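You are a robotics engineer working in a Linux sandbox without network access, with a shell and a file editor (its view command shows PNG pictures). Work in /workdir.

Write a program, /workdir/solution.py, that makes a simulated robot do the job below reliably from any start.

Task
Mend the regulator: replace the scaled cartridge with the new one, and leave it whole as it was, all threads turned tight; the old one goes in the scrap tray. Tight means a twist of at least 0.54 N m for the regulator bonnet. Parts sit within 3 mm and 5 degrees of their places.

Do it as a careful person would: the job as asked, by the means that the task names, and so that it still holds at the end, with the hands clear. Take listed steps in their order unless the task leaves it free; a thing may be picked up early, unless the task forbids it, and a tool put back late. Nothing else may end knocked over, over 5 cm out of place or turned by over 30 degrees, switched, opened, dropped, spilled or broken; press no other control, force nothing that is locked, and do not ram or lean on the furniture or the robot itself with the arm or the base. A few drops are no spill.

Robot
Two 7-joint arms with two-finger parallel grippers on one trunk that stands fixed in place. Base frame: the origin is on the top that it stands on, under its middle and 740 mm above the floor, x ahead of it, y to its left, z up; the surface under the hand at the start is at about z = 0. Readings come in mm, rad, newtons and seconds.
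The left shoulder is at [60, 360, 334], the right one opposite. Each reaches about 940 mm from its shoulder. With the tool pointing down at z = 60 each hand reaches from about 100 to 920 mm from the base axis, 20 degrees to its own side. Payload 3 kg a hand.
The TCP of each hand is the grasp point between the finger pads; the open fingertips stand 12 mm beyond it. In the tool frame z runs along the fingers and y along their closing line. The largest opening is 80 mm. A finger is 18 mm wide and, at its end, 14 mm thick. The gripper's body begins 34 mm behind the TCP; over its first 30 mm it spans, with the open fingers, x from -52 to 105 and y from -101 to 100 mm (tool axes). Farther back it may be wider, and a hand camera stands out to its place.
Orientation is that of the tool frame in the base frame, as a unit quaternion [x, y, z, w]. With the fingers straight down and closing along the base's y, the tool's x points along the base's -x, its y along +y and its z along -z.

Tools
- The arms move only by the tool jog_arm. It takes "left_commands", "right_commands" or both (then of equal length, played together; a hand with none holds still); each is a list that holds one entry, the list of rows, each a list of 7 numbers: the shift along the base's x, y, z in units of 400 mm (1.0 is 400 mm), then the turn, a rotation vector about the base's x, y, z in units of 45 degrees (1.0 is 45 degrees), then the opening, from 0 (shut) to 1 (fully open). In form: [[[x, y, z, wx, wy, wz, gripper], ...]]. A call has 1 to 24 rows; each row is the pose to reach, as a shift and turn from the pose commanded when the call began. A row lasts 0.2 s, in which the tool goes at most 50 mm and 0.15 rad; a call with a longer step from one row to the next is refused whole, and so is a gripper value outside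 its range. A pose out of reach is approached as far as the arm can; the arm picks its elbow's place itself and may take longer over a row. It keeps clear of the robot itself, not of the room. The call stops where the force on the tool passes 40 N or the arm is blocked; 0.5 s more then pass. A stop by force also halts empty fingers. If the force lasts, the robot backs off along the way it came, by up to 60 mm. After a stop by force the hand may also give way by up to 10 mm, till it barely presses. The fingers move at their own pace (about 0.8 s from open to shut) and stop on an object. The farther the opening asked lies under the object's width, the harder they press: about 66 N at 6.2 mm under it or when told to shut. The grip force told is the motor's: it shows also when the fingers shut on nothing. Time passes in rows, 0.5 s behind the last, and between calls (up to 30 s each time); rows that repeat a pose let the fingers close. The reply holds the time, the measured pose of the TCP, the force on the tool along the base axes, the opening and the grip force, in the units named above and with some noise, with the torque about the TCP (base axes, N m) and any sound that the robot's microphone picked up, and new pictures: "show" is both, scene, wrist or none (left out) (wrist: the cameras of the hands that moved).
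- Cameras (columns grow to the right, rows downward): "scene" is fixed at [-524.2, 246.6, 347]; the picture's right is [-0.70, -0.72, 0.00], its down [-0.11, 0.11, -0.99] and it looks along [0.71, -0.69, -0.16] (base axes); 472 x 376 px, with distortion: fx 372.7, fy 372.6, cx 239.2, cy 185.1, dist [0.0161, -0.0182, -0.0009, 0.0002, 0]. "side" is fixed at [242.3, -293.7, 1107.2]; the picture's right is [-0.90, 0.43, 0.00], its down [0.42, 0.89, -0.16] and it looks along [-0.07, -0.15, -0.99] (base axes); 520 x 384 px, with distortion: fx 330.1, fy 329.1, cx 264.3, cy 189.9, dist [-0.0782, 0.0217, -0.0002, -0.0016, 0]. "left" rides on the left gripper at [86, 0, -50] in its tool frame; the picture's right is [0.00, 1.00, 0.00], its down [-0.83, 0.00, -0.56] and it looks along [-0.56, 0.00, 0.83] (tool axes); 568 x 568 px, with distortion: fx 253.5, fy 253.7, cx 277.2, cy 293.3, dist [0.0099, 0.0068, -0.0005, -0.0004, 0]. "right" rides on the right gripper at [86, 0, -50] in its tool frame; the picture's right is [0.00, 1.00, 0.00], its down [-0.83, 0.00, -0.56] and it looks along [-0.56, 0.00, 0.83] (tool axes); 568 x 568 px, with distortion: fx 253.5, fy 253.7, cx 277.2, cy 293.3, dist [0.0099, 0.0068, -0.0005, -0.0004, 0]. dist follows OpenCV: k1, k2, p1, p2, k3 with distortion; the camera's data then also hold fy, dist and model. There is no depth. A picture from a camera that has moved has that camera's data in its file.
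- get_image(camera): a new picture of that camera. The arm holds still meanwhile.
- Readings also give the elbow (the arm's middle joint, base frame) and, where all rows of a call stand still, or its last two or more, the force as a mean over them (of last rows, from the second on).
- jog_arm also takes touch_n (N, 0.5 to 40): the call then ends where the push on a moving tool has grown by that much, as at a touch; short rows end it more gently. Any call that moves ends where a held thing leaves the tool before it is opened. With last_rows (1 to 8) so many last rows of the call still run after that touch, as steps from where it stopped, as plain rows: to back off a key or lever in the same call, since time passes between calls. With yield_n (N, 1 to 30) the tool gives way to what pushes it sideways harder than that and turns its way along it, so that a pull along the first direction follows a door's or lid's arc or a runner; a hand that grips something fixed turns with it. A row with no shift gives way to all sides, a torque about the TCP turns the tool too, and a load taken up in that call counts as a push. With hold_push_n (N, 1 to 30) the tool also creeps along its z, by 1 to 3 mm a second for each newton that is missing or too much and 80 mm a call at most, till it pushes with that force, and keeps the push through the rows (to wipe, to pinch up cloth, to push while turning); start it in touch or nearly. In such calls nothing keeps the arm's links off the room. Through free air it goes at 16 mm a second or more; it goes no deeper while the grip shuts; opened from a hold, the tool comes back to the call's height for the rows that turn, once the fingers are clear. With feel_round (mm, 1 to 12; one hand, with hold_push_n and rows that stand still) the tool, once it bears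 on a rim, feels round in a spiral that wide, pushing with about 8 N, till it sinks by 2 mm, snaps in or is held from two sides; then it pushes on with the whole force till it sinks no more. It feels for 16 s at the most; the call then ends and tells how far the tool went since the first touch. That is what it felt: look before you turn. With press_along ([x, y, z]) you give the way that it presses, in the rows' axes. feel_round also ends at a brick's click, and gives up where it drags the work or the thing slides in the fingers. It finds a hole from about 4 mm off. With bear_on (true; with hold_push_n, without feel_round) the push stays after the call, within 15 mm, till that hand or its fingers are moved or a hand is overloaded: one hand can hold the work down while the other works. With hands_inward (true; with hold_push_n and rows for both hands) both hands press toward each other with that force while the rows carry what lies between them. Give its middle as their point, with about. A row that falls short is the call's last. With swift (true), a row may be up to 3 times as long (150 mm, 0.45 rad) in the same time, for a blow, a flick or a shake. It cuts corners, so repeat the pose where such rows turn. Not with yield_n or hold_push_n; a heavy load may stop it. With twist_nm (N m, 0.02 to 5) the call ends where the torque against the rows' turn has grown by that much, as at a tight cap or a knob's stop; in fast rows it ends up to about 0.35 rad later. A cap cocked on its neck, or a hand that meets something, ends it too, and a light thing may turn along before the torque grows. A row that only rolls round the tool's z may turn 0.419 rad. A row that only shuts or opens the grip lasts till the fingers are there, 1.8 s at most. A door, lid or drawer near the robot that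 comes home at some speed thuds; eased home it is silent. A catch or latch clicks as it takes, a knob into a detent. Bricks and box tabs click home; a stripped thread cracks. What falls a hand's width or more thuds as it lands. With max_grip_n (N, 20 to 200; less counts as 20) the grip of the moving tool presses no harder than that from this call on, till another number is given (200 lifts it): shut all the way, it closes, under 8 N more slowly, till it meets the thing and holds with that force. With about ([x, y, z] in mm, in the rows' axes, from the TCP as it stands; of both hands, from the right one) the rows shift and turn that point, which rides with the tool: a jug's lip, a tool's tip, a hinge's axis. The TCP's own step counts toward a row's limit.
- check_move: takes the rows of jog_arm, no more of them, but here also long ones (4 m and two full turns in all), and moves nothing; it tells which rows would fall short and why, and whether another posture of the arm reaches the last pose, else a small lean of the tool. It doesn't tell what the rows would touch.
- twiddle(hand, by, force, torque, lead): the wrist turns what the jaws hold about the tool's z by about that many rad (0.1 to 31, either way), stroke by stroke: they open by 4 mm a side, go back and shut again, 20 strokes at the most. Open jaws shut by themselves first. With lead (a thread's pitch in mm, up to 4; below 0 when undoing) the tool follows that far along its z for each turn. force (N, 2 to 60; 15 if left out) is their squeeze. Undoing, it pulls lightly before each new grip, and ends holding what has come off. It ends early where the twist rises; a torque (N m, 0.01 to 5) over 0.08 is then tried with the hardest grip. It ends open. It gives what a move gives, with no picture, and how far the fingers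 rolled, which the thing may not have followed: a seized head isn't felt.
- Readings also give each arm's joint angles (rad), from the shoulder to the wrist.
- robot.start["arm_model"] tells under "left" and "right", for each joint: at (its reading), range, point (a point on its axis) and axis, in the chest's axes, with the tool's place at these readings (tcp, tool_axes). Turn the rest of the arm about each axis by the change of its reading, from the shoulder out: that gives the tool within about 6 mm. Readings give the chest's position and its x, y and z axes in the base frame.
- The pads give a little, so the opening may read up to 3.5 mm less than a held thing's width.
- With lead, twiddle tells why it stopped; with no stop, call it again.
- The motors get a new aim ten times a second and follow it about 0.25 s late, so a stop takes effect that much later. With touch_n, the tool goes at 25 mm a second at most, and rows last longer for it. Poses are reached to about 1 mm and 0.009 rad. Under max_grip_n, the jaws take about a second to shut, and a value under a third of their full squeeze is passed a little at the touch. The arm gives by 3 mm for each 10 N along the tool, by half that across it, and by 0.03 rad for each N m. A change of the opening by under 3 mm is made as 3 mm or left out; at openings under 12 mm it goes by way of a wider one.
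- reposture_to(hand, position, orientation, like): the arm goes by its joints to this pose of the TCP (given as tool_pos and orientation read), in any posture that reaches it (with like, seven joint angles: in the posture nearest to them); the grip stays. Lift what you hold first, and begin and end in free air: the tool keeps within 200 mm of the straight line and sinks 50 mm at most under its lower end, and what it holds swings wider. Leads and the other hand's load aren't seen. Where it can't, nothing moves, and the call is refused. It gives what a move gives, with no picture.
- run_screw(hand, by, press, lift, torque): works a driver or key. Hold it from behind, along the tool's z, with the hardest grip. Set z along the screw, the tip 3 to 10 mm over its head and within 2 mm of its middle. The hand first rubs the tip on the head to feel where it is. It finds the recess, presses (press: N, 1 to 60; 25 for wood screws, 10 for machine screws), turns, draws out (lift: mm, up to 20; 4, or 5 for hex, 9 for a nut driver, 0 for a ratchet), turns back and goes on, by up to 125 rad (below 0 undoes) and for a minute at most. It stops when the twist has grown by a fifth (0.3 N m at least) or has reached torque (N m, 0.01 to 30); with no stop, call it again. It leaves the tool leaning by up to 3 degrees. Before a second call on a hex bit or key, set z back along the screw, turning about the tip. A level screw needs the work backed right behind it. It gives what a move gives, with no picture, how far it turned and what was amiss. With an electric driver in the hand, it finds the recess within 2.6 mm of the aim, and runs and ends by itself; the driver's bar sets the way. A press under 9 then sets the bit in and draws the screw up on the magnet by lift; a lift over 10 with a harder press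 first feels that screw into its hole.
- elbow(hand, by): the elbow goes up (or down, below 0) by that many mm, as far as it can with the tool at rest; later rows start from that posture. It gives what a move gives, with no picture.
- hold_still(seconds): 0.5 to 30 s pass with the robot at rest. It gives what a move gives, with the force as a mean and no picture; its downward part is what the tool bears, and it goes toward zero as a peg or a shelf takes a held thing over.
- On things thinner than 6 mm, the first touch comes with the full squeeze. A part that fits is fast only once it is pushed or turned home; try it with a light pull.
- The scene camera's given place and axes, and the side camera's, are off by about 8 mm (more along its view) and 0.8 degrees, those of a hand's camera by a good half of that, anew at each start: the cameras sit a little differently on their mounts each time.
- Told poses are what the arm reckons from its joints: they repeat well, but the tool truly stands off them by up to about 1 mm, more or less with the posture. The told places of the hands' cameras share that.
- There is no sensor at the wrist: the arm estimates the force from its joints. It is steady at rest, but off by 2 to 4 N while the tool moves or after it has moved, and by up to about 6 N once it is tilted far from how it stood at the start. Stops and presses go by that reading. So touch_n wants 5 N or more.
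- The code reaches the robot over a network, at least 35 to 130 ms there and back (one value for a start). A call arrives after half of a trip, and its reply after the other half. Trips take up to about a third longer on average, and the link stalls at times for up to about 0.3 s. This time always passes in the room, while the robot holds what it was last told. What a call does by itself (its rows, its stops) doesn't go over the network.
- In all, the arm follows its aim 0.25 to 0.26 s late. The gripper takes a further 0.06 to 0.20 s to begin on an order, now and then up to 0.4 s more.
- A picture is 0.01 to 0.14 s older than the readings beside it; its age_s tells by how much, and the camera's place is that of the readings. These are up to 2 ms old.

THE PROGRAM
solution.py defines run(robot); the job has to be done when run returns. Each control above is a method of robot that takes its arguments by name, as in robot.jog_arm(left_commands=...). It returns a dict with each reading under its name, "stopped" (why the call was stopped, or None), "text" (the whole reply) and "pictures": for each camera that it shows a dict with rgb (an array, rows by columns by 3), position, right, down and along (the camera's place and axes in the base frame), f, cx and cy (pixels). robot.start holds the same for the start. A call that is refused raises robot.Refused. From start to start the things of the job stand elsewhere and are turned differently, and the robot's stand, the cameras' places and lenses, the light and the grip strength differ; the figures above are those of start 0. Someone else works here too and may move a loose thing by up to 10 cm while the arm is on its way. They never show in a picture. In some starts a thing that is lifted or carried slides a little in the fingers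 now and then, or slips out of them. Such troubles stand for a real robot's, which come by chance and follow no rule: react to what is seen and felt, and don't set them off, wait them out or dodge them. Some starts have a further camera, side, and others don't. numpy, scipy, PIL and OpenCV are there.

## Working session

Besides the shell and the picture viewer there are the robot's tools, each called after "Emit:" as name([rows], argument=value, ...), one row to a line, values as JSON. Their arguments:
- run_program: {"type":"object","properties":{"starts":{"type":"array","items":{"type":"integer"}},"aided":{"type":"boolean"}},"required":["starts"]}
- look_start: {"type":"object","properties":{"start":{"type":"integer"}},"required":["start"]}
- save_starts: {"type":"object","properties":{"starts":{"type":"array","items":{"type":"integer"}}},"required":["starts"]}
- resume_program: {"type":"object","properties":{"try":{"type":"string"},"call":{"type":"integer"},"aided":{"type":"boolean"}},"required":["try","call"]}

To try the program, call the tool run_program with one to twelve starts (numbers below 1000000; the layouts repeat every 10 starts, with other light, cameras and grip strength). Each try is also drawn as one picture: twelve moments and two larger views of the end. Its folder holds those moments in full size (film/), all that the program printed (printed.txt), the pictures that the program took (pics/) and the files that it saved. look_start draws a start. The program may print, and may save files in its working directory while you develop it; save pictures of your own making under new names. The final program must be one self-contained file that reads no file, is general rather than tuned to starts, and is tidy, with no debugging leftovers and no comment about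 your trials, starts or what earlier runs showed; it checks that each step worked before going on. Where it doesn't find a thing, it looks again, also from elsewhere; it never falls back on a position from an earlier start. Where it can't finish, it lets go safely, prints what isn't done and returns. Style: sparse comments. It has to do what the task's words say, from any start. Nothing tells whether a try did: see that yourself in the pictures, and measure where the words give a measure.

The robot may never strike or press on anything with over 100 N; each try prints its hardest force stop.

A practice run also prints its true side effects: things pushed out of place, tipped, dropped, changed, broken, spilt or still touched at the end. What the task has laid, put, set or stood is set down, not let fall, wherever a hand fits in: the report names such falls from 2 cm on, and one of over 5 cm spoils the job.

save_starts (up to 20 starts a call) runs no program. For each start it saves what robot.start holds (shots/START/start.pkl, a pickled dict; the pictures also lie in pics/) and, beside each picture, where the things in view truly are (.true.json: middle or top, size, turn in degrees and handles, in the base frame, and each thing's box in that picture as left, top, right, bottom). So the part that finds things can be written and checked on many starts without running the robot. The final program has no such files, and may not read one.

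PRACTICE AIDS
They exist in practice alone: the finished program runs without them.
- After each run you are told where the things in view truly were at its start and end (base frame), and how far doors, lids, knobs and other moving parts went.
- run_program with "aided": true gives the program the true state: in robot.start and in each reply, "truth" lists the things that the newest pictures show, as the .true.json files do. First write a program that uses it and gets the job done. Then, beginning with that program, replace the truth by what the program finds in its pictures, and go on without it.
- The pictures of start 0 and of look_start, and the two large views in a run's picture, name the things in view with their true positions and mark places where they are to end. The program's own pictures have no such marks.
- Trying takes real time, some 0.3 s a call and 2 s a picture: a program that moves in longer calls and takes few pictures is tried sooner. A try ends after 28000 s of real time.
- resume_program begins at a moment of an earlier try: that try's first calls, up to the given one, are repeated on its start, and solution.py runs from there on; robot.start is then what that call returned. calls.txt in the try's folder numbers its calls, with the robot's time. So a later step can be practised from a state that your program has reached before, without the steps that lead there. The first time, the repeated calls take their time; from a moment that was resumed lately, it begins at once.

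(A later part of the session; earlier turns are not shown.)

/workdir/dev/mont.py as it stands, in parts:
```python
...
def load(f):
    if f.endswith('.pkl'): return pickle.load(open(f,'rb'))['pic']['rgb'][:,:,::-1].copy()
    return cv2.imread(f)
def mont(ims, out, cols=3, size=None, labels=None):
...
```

View /workdir/view/a.png

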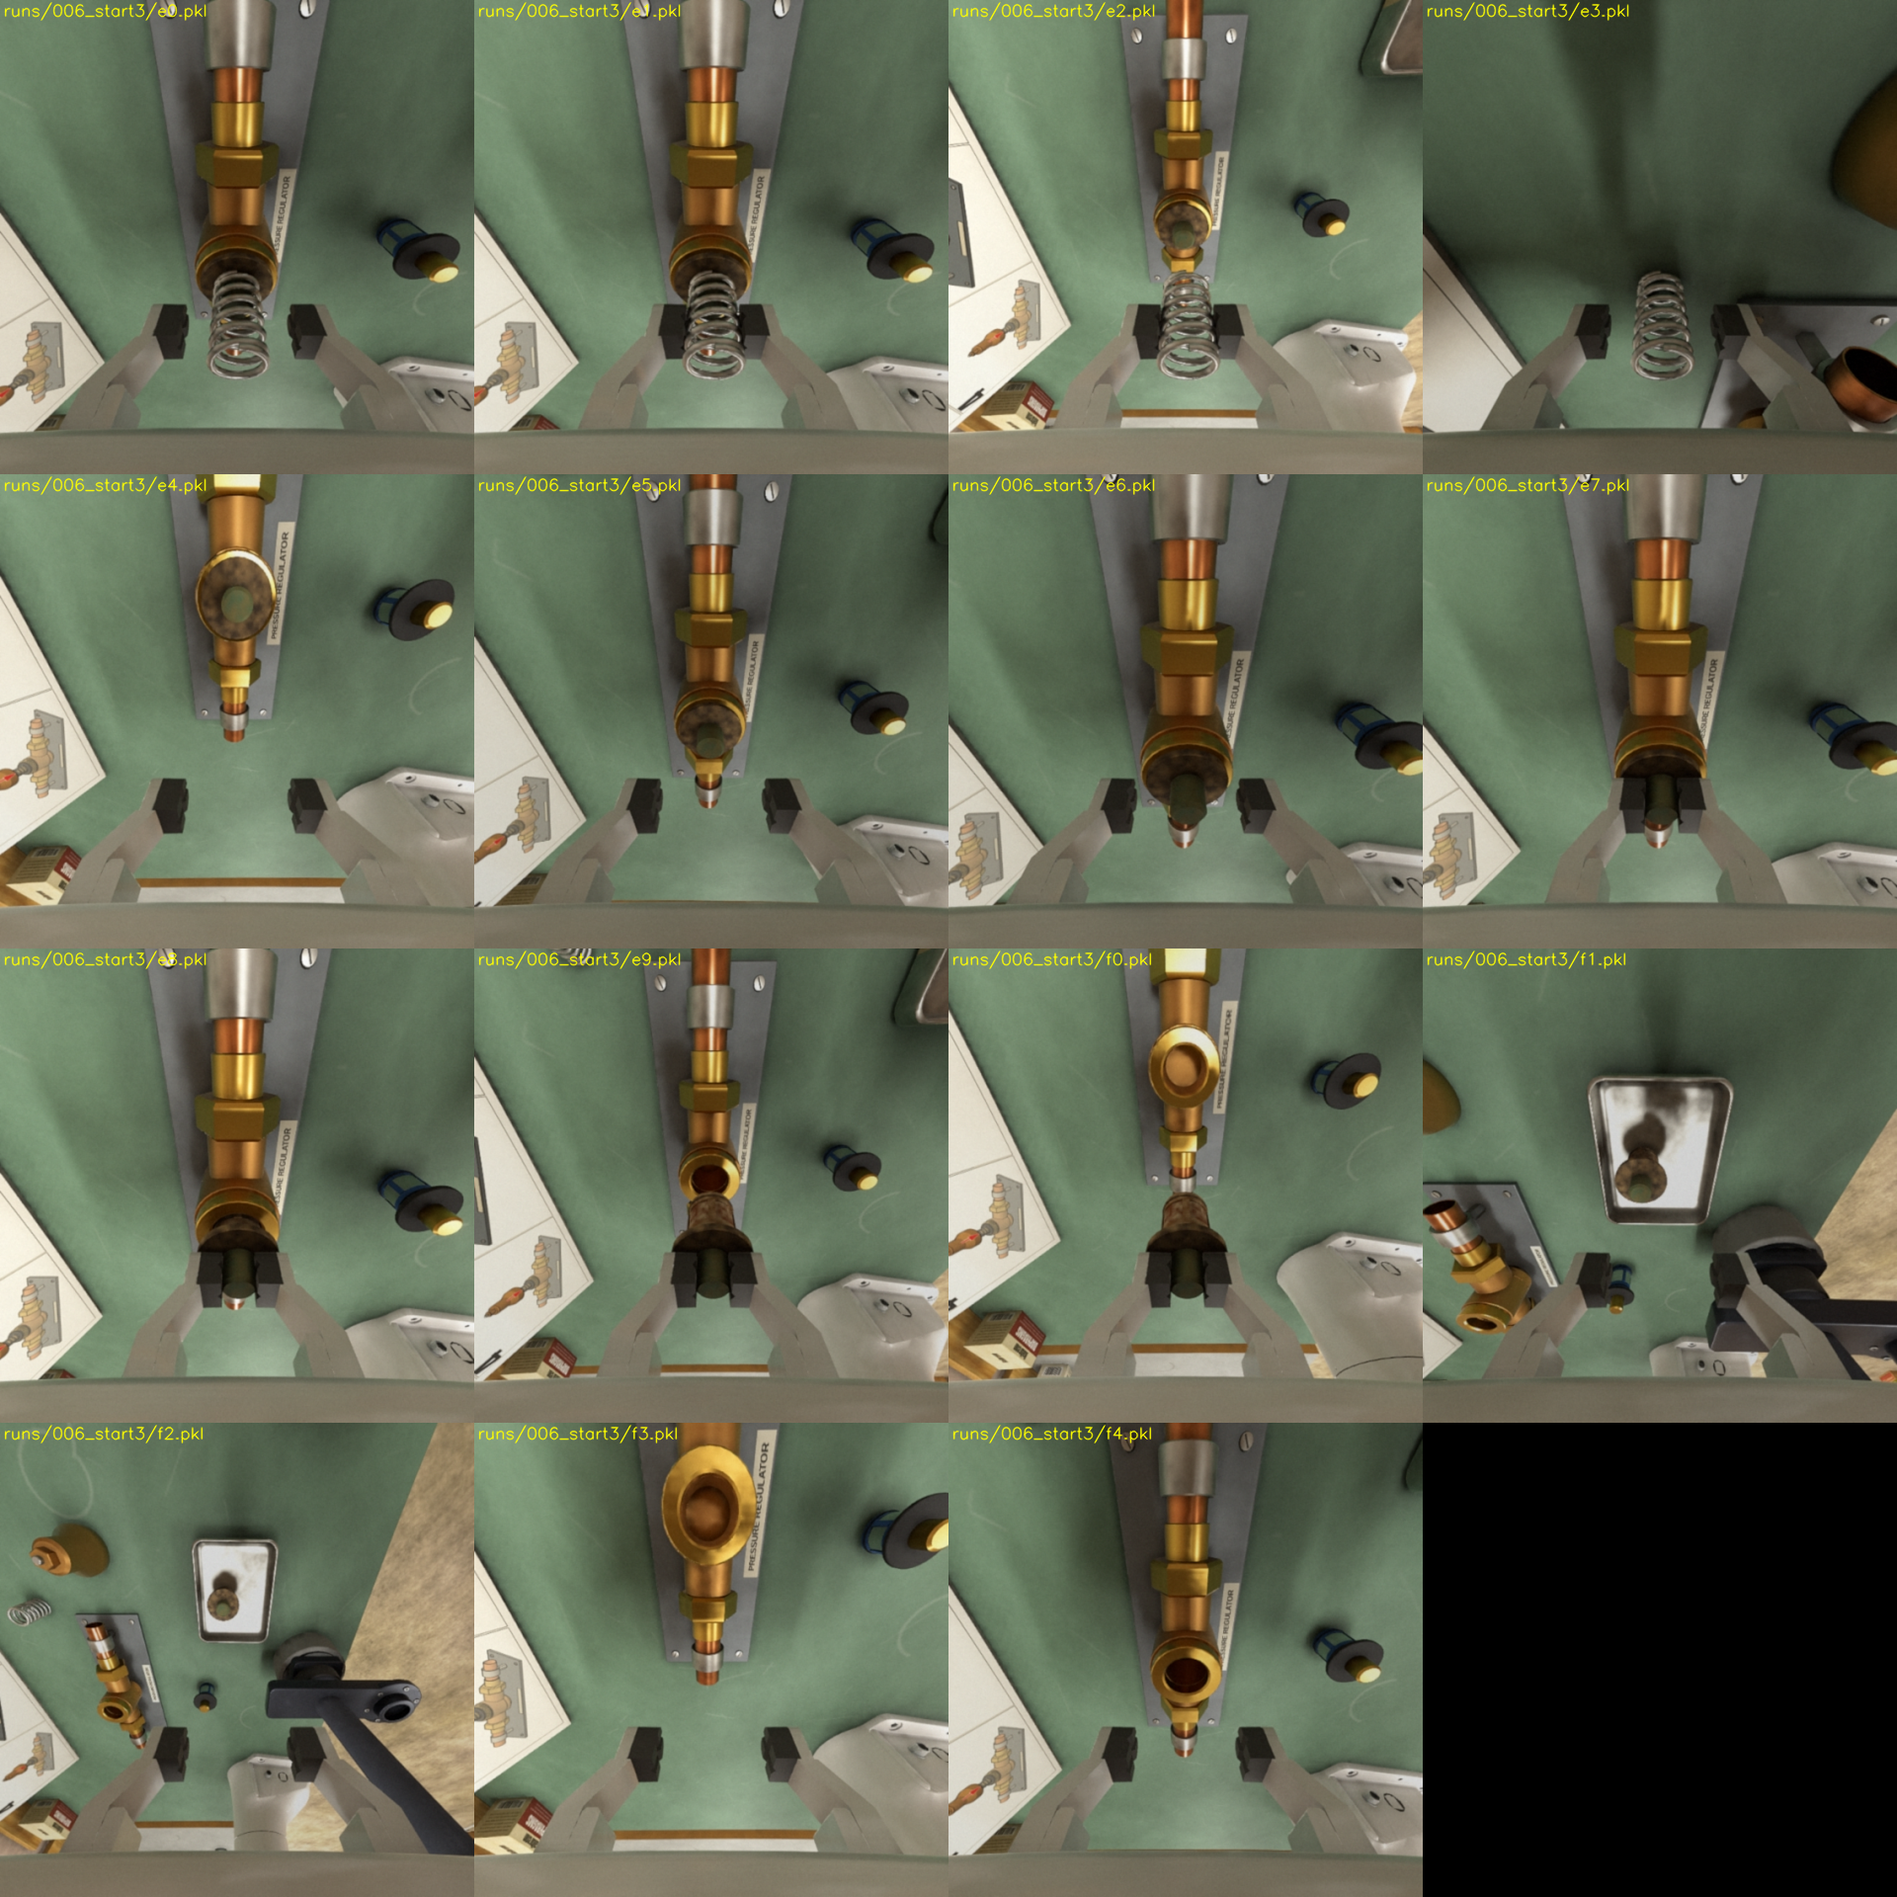

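```bash
cd /workdir; cat > dev/geo.py <<'EOF'
import numpy as np, cv2, pickle, json, glob
def project(p, X):
    X = np.asarray(X, float)
    d = X - np.asarray(p['position'])
    z = d @ np.asarray(p['along']); zz = np.where(z > 1e-3, z, np.nan)
    x = d @ np.asarray(p['right']) / zz; y = d @ np.asarray(p['down']) / zz
    k1, k2, p1, p2, k3 = p.get('dist', np.zeros(5))
    r2 = x*x + y*y
    s = 1 + k1*r2 + k2*r2**2 + k3*r2**3
    s = np.where(r2 < 3.2, s, np.nan)
    xd = x*s + 2*p1*x*y + p2*(r2 + 2*x*x); yd = y*s + p1*(r2 + 2*y*y) + 2*p2*x*y
    return np.stack([p['f']*xd + p['cx'], p.get('fy', p['f'])*yd + p['cy']], -1)
def ortho(p, x0, x1, y0, y1, z=0, res=2.0, T=None):
    xs = np.arange(x1, x0, -res); ys = np.arange(y1, y0, -res)
    X = np.stack(np.broadcast_arrays(xs[:, None], ys[None, :], z), -1).astype(float)
    if T is not None: X = X @ T[0].T + T[1]
    uv = np.nan_to_num(project(p, X), nan=-10).astype(np.float32)
    return cv2.remap(np.ascontiguousarray(p['rgb']), uv[..., 0], uv[..., 1], cv2.INTER_LINEAR)
def loadpic(path):
    p = json.load(open(path.replace('.png', '.json')))
    for k in ('position','right','down','along','dist'):
        if k in p: p[k] = np.array(p[k], float)
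    p['rgb'] = cv2.imread(path)[:, :, ::-1].copy()
    return p
def truth(s):
    seen = {}
    for f in glob.glob(f'/workdir/shots/{s}/pics/*.true.json'):
        for t in json.load(open(f))['things']: seen[t['name']] = t
    return seen
def rz(a):
    c, s = np.cos(a), np.sin(a); return np.array([[c, -s, 0], [s, c, 0], [0, 0, 1]])
EOF
python3 - <<'EOF'
import sys; sys.path.insert(0,'dev')
from geo import *; from mont import mont
ims=[]
for s in [0,2,3,4,5,6,7,8,9,13,15,17]:
    d=pickle.load(open(f'shots/{s}/start.pkl','rb')); t=truth(s); b=t['regulator bonnet']
    T=(rz(np.radians(b['yaw']+90)),np.array([*b['centre'][:2],0]))
    o=ortho(d['pictures']['side'],-600,600,-800,800,0,2.5,T)[:,:,::-1].copy()
    for v in range(-800,801,100):
        c=int((800-v)/2.5); cv2.line(o,(c,0),(c,480),(255,255,0) if v==0 else (90,90,90),1)
        c=int((600-v)/2.5); cv2.line(o,(0,c),(640,c),(255,255,0) if v==0 else (90,90,90),1)
    ims.append(o)
mont(ims,'view/a.png',3)
EOF
```

```text
(no output)
```

View /workdir/view/a.png

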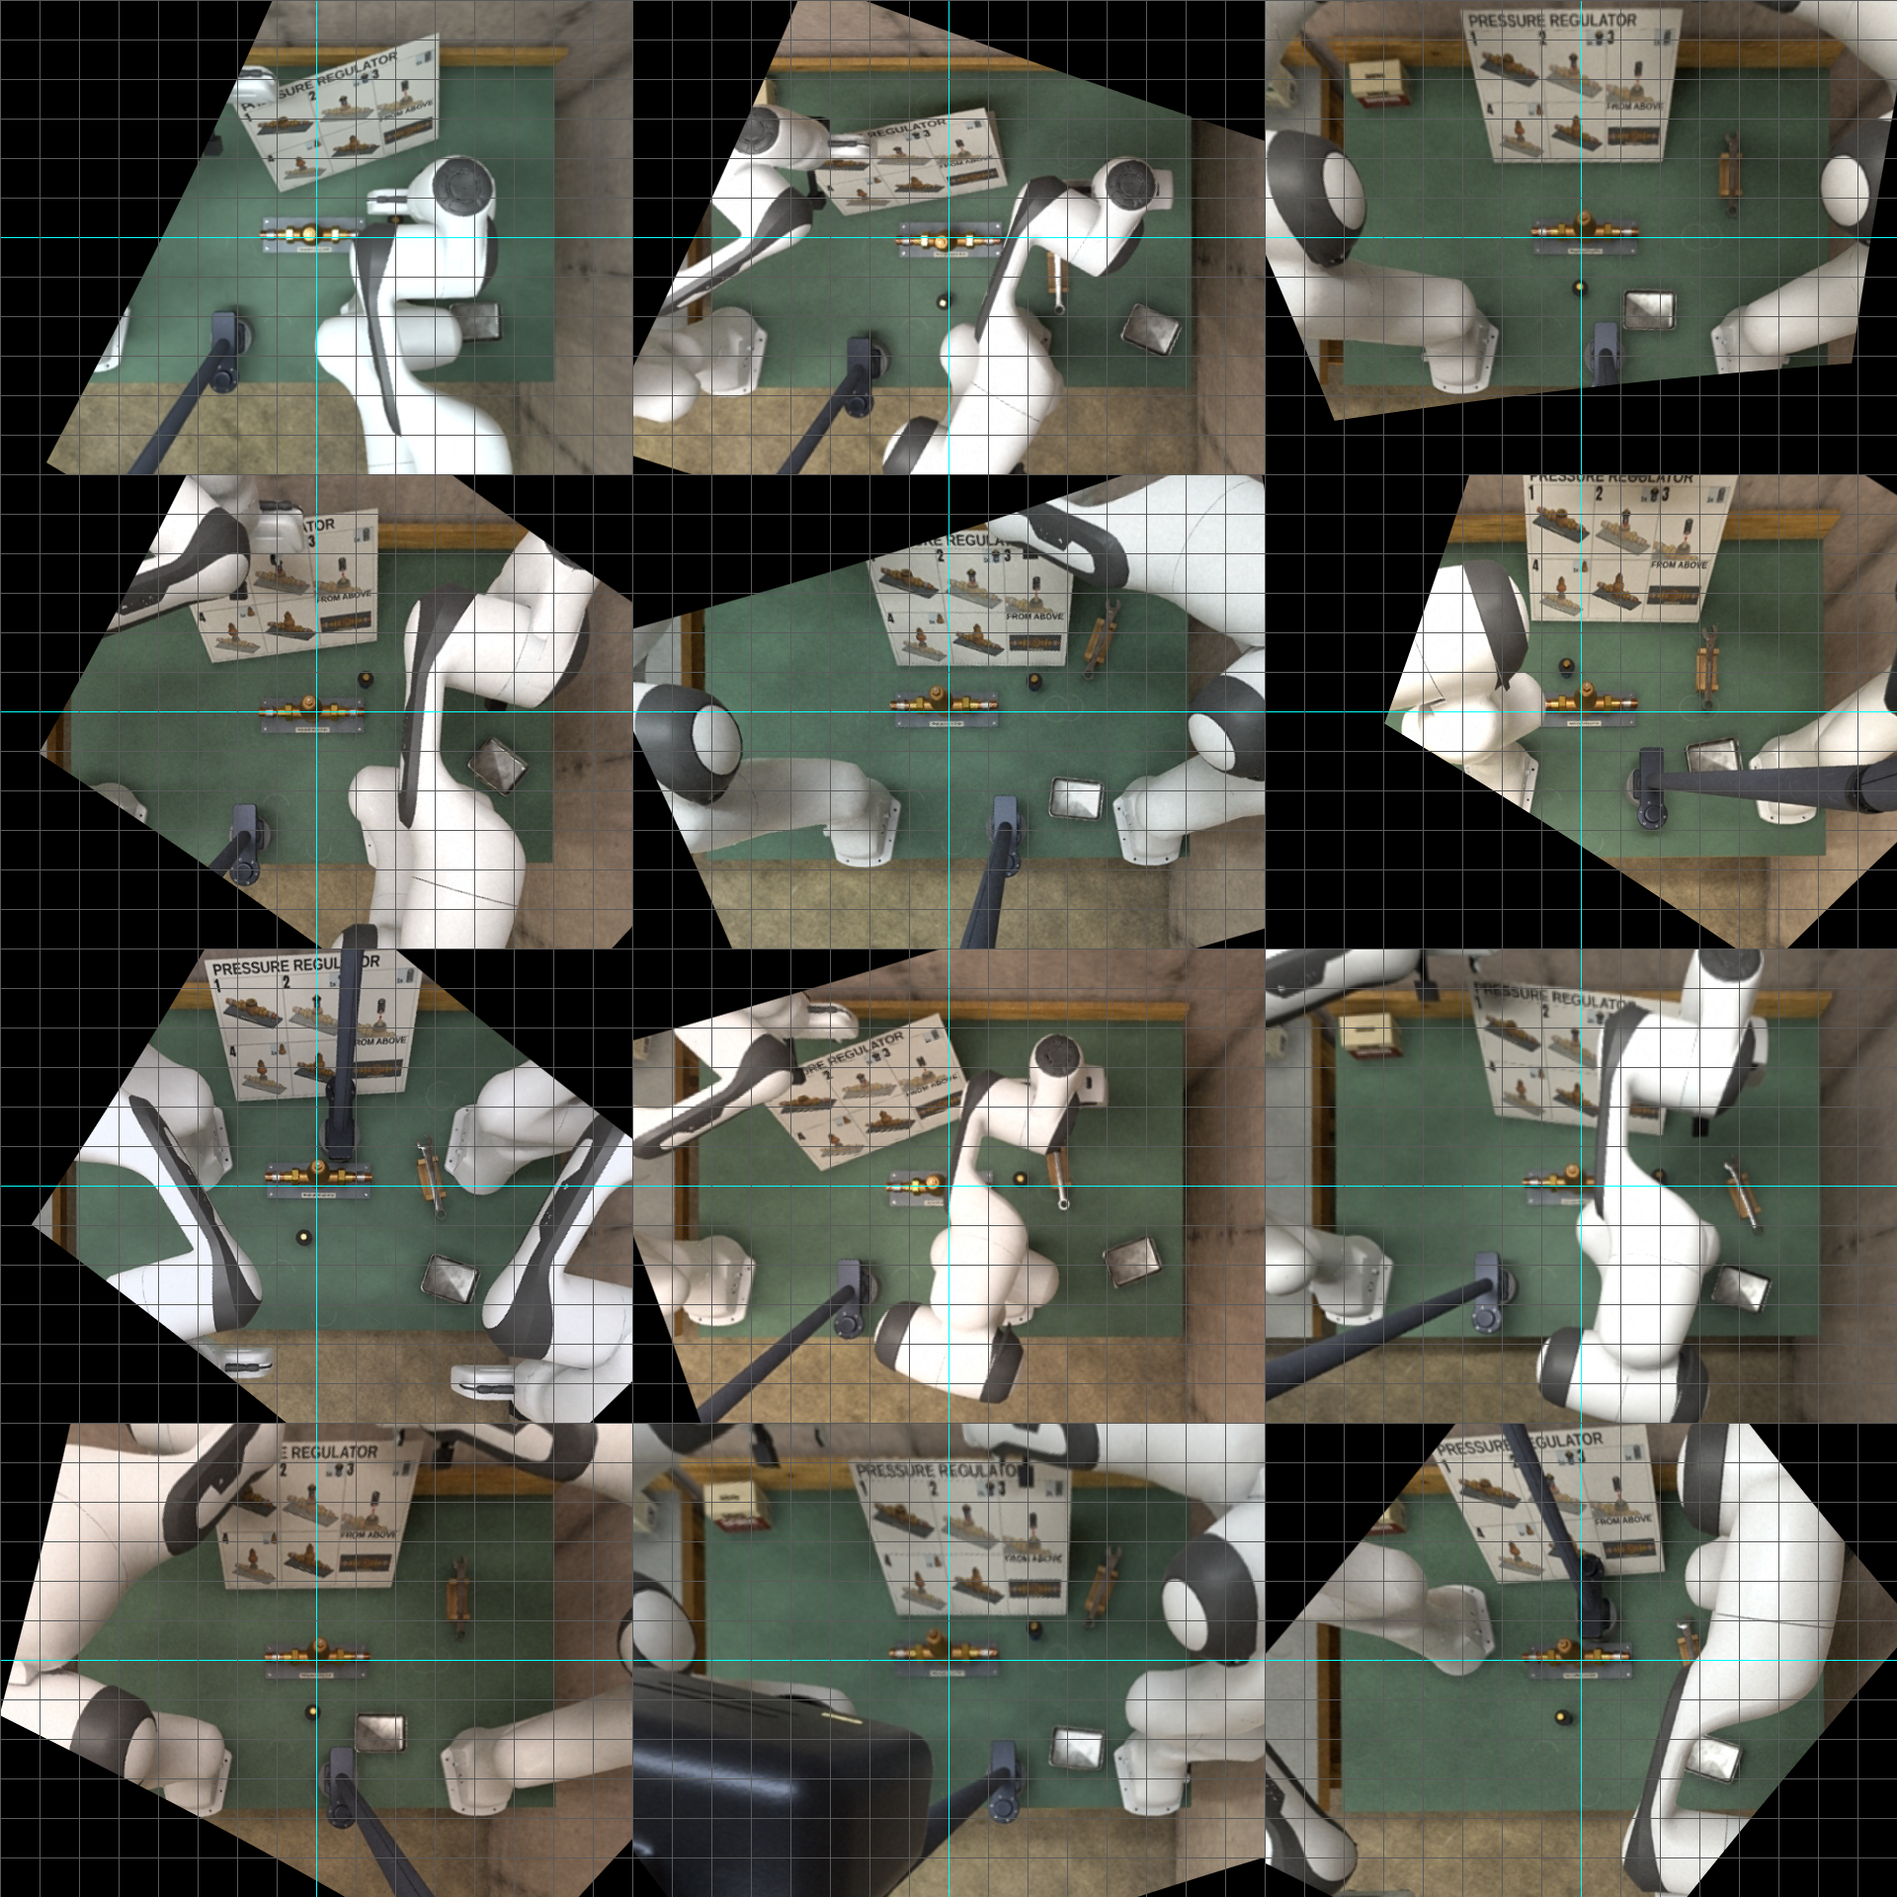

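```bash
cd /workdir; cat >> dev/geo.py <<'EOF'
def draw(im, p, pts, col=(0,255,255), k=1, closed=False):
    uv = project(p, pts)
    uv = (uv + 0.5) * k - 0.5
    if closed: uv = np.vstack([uv, uv[:1]])
    for a, b in zip(uv[:-1], uv[1:]):
        if np.isfinite(a).all() and np.isfinite(b).all() and abs(a).max() < 1e4 and abs(b).max() < 1e4:
            cv2.line(im, tuple((a*16).astype(int)), tuple((b*16).astype(int)), col, 1, cv2.LINE_AA, 4)
def circ(c, r, n=48):
    a = np.linspace(0, 2*np.pi, n+1)
    return np.stack([c[0]+r*np.cos(a), c[1]+r*np.sin(a), c[2]+0*a], -1)
def seg(a, b, n=20): return np.linspace(np.array(a, float), np.array(b, float), n)
def box(im, p, lo, hi, col=(0,255,255), k=1, T=None):
    import itertools
    C = list(itertools.product(*zip(lo, hi)))
    for i, a in enumerate(C):
        for b in C[i+1:]:
            if sum(x != y for x, y in zip(a, b)) == 1:
                s = seg(a, b)
                if T is not None: s = s @ T[0].T + T[1]
                draw(im, p, s, col, k)
def big(p, k): return cv2.resize(np.ascontiguousarray(p['rgb'][:, :, ::-1]), None, fx=k, fy=k, interpolation=cv2.INTER_CUBIC)
def ray(p, uv):
    K = np.array([[p['f'],0,p['cx']],[0,p.get('fy',p['f']),p['cy']],[0,0,1]])
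    xy = cv2.undistortPoints(np.array(uv, float).reshape(-1,1,2), K, np.array(p['dist'], float)).reshape(-1,2)
    return xy[:, :1]*np.asarray(p['right']) + xy[:, 1:]*np.asarray(p['down']) + np.asarray(p['along'])
def onplane(p, uv, z):
    d = ray(p, uv); o = np.asarray(p['position'])
    return o + d*((z-o[2])/d[:, 2:])
EOF
python3 - <<'EOF'
import sys; sys.path.insert(0,'dev')
from geo import *; from mont import mont
ims=[]
for s,c in [(0,'scene'),(4,'scene'),(6,'scene'),(7,'scene'),(3,'scene'),(5,'scene'),(8,'scene'),(2,'side'),(6,'side')]:
    d=pickle.load(open(f'shots/{s}/start.pkl','rb')); t=truth(s); b=t['regulator bonnet']
    T=(rz(np.radians(b['yaw']+90)),np.array([*b['centre'][:2],0]))
    p=d['pictures'][c]; k=1.4; im=big(p,k)
    draw(im,p,seg((0,0,0),(0,0,1100)),k=k)
    for z in range(0,1101,100): draw(im,p,circ((0,0,z),25),k=k)
    draw(im,p,circ((0,0,0),55),(0,0,255),k=k)
    for y in (-360,360):
        draw(im,p,circ((60,y,0),90),(0,0,255),k=k);draw(im,p,circ((60,y,334),60),(0,0,255),k=k)
    box(im,p,(-380,-610,0),(420,610,0.1),(255,255,0),k,T)
    draw(im,p,seg((460,-650,-740),(460,-650,1000))@T[0].T+T[1],(255,0,255),k)
    draw(im,p,seg((460,-650,-740),(-2000,-650,-740))@T[0].T+T[1],(255,0,255),k)
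    ims.append(im)
mont(ims,'view/a.png',3)
EOF
```

```text
(no output)
```

View /workdir/view/a.png

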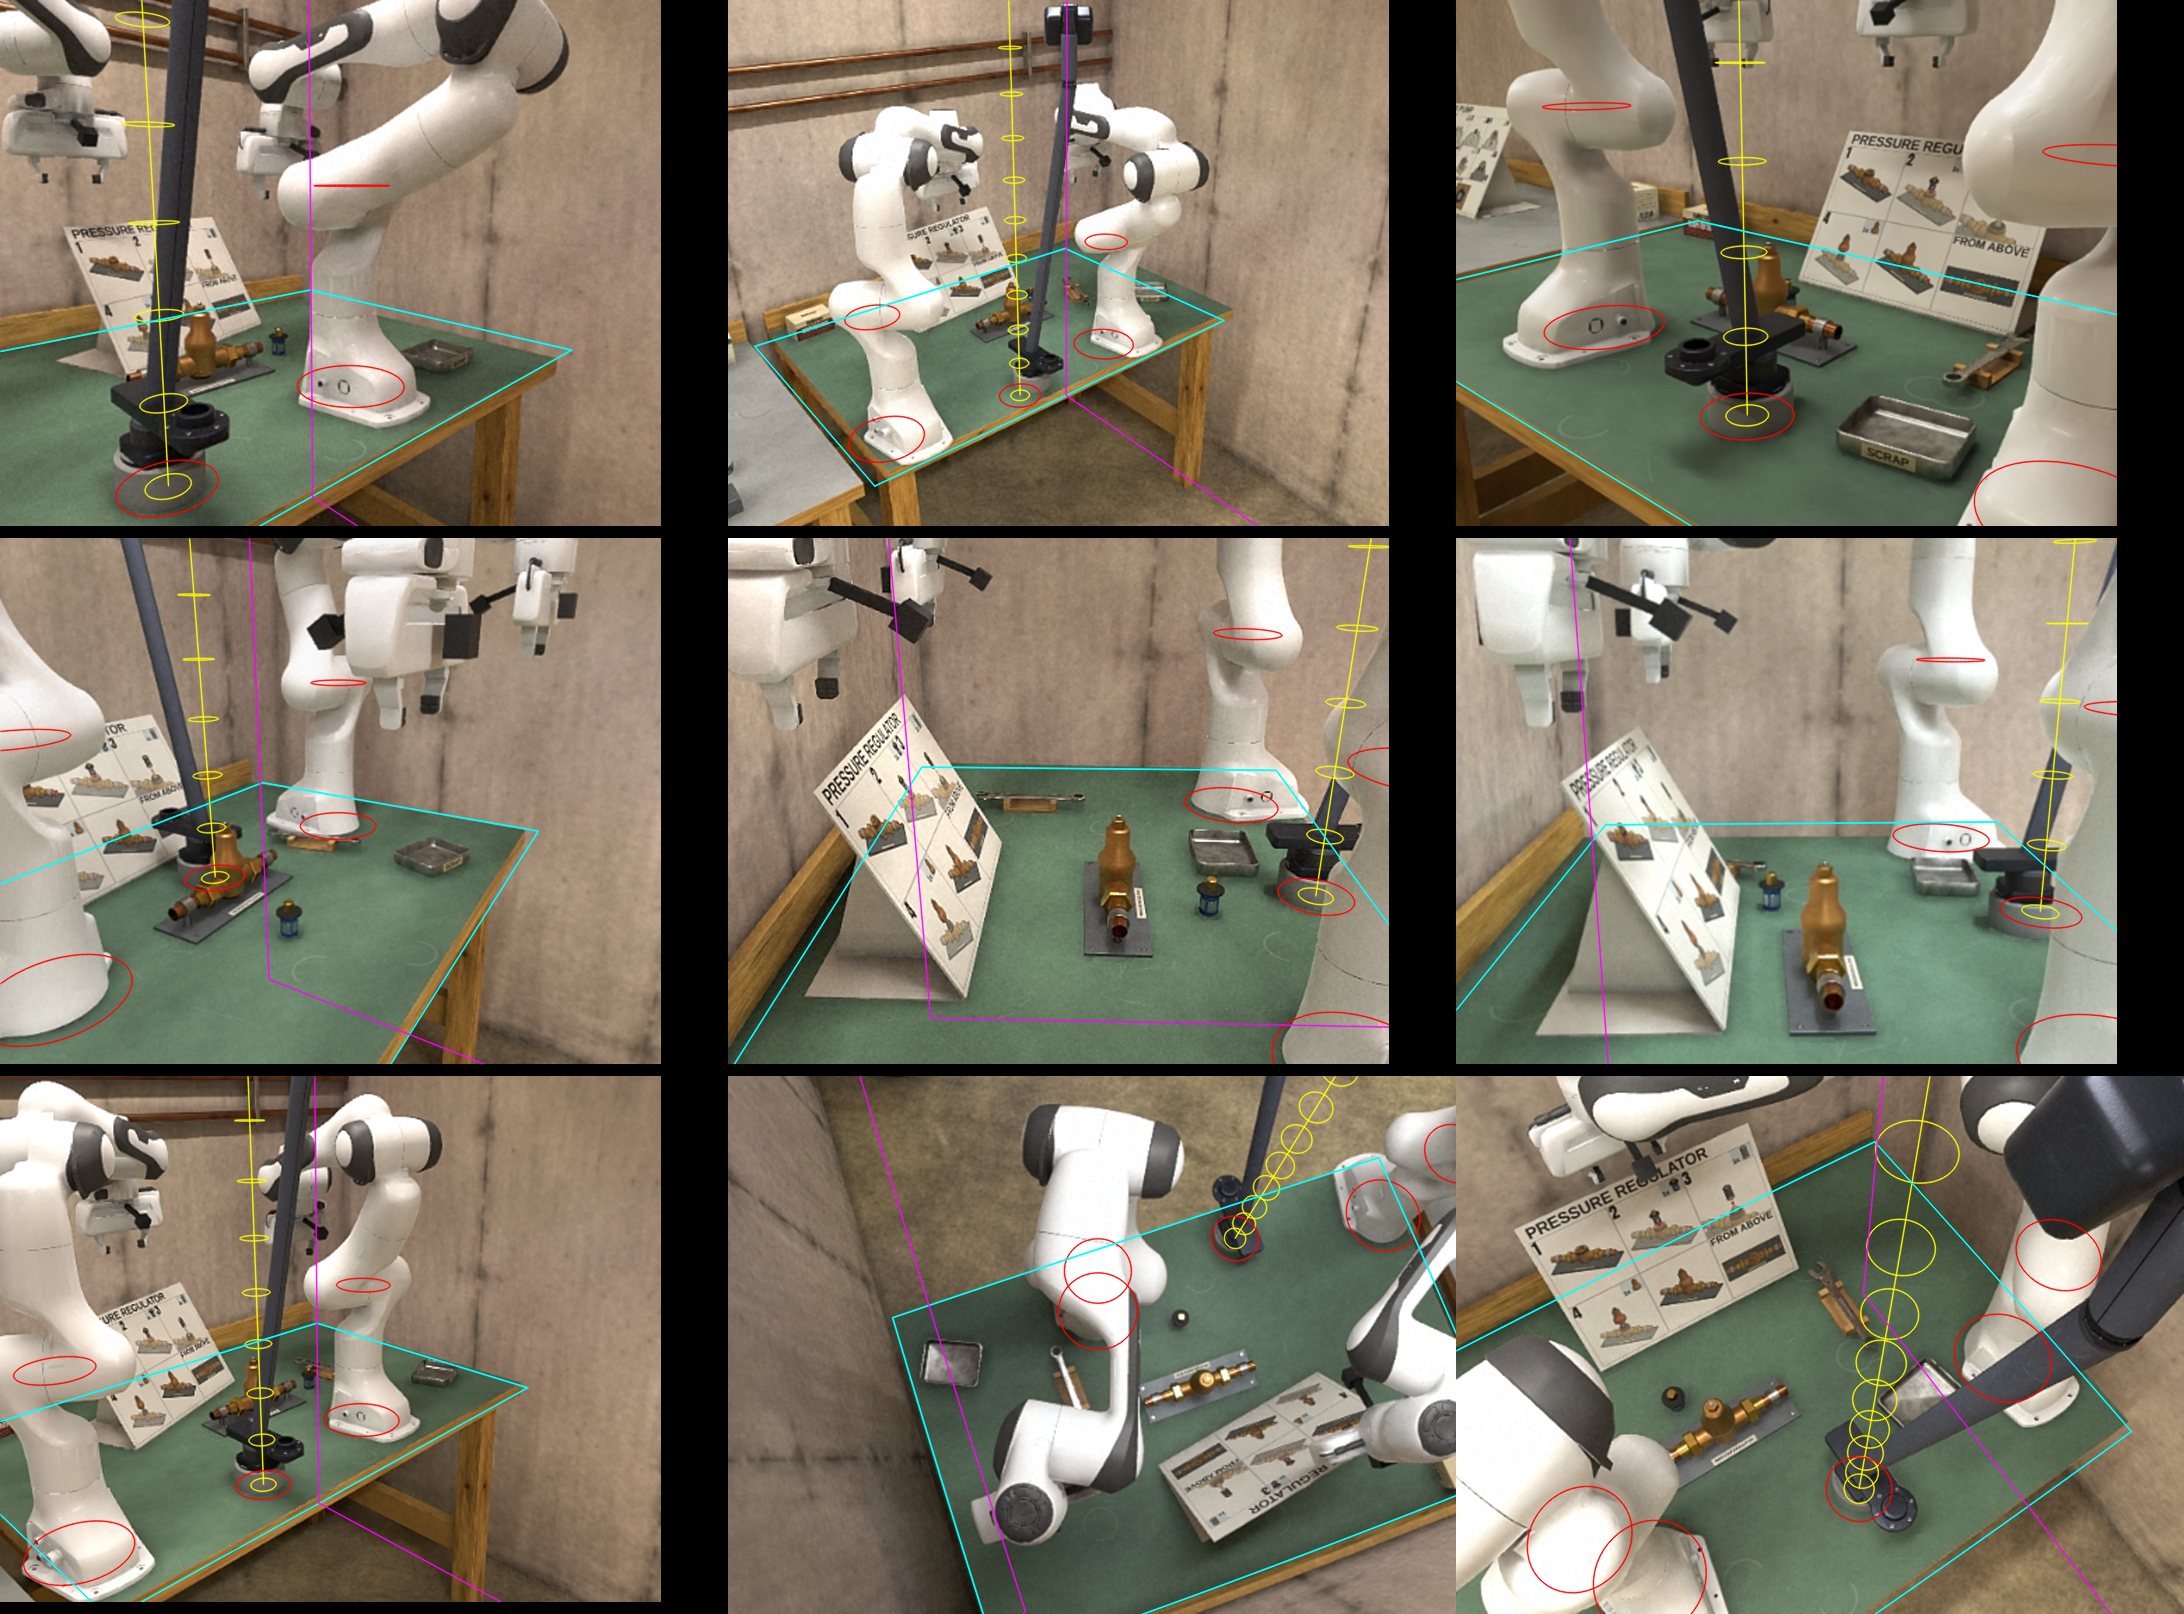

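```bash
cd /workdir; python3 - <<'EOF'
import sys; sys.path.insert(0,'dev')
from geo import *; from mont import mont
def L(s,c):
    d=pickle.load(open(f'shots/{s}/start.pkl','rb')); t=truth(s); b=t['regulator bonnet']
    return d['pictures'][c],(rz(np.radians(b['yaw']+90)),np.array([*b['centre'][:2],0]))
def ony(p,uv,y=0):
    d=ray(p,uv); o=p['position']; return o+d*((y-o[1])/d[:,1:2])
k=1.4
p,T=L(4,'scene'); print('floor-wall', onplane(p,(np.array([[1230,455],[1389,520]])-[728,0])/k,-740)-T[1])
print('post4',ony(p,(np.array([[1033,340],[1050,200],[1069,60],[1069,25]])-[728,0])/k))
p,T=L(0,'scene'); print('post0',ony(p,(np.array([[160,390],[175,200],[190,0]]))/k))
p,T=L(7,'scene'); print('post7',ony(p,(np.array([[195,810],[165,680],[135,540]])-[0,538])/k))
p,T=L(8,'scene'); print('post8',ony(p,(np.array([[262,1425],[282,1250],[300,1080]])-[0,1076])/k))
print('floor-wall', onplane(p,(np.array([[520,1530],[660,1590]])-[0,1076])/k,-740)-T[1])
ims=[]
for s,c in [(4,'scene'),(8,'scene'),(3,'scene'),(7,'scene'),(7,'left'),(14,'scene'),(9,'scene'),(2,'side'),(1,'right')]:
    p,T=L(s,c); im=big(p,k if c in('scene','side') else 1); kk=k if c in('scene','side') else 1
    draw(im,p,seg((10,0,100),(-170,0,1000)),k=kk)
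    for X,Y,col in [(470,-800,(255,0,255))]:
        draw(im,p,seg((X,Y,-740),(X,Y,1000))@T[0].T+T[1],col,kk)
        draw(im,p,seg((X,Y,-740),(-2000,Y,-740))@T[0].T+T[1],col,kk)
    ims.append(im)
mont(ims,'view/a.png',3)
EOF
```

```text
floor-wall [[ -278.17887634  -882.44279704  -740.        ]
 [ -855.95020054 -1027.20930356  -740.        ]]
post4 [[ -64.84436314    0.          196.16353899]
 [-137.45669478    0.          584.37639873]
 [-201.27973288    0.          892.91143638]
 [-200.91293016    0.          959.01900286]]
post0 [[ 6.87848527e+00  2.84217094e-14  1.12235838e+02]
 [-4.86702510e+01  0.00000000e+00  3.24530883e+02]
 [-9.31519997e+01  0.00000000e+00  4.97149595e+02]]
post7 [[ -36.64854344    0.          127.00559623]
 [ -82.81844901    0.          360.91129909]
 [-121.93326801    0.          587.30848305]]
post8 [[-4.06023547e+00  0.00000000e+00  1.32146172e+02]
 [-7.50547412e+01  1.13686838e-13  4.88568099e+02]
 [-1.26485490e+02 -1.13686838e-13  7.61824701e+02]]
floor-wall [[ -187.05824479 -1025.07506872  -740.        ]
 [ -669.2984053  -1044.20447712  -740.        ]]
```

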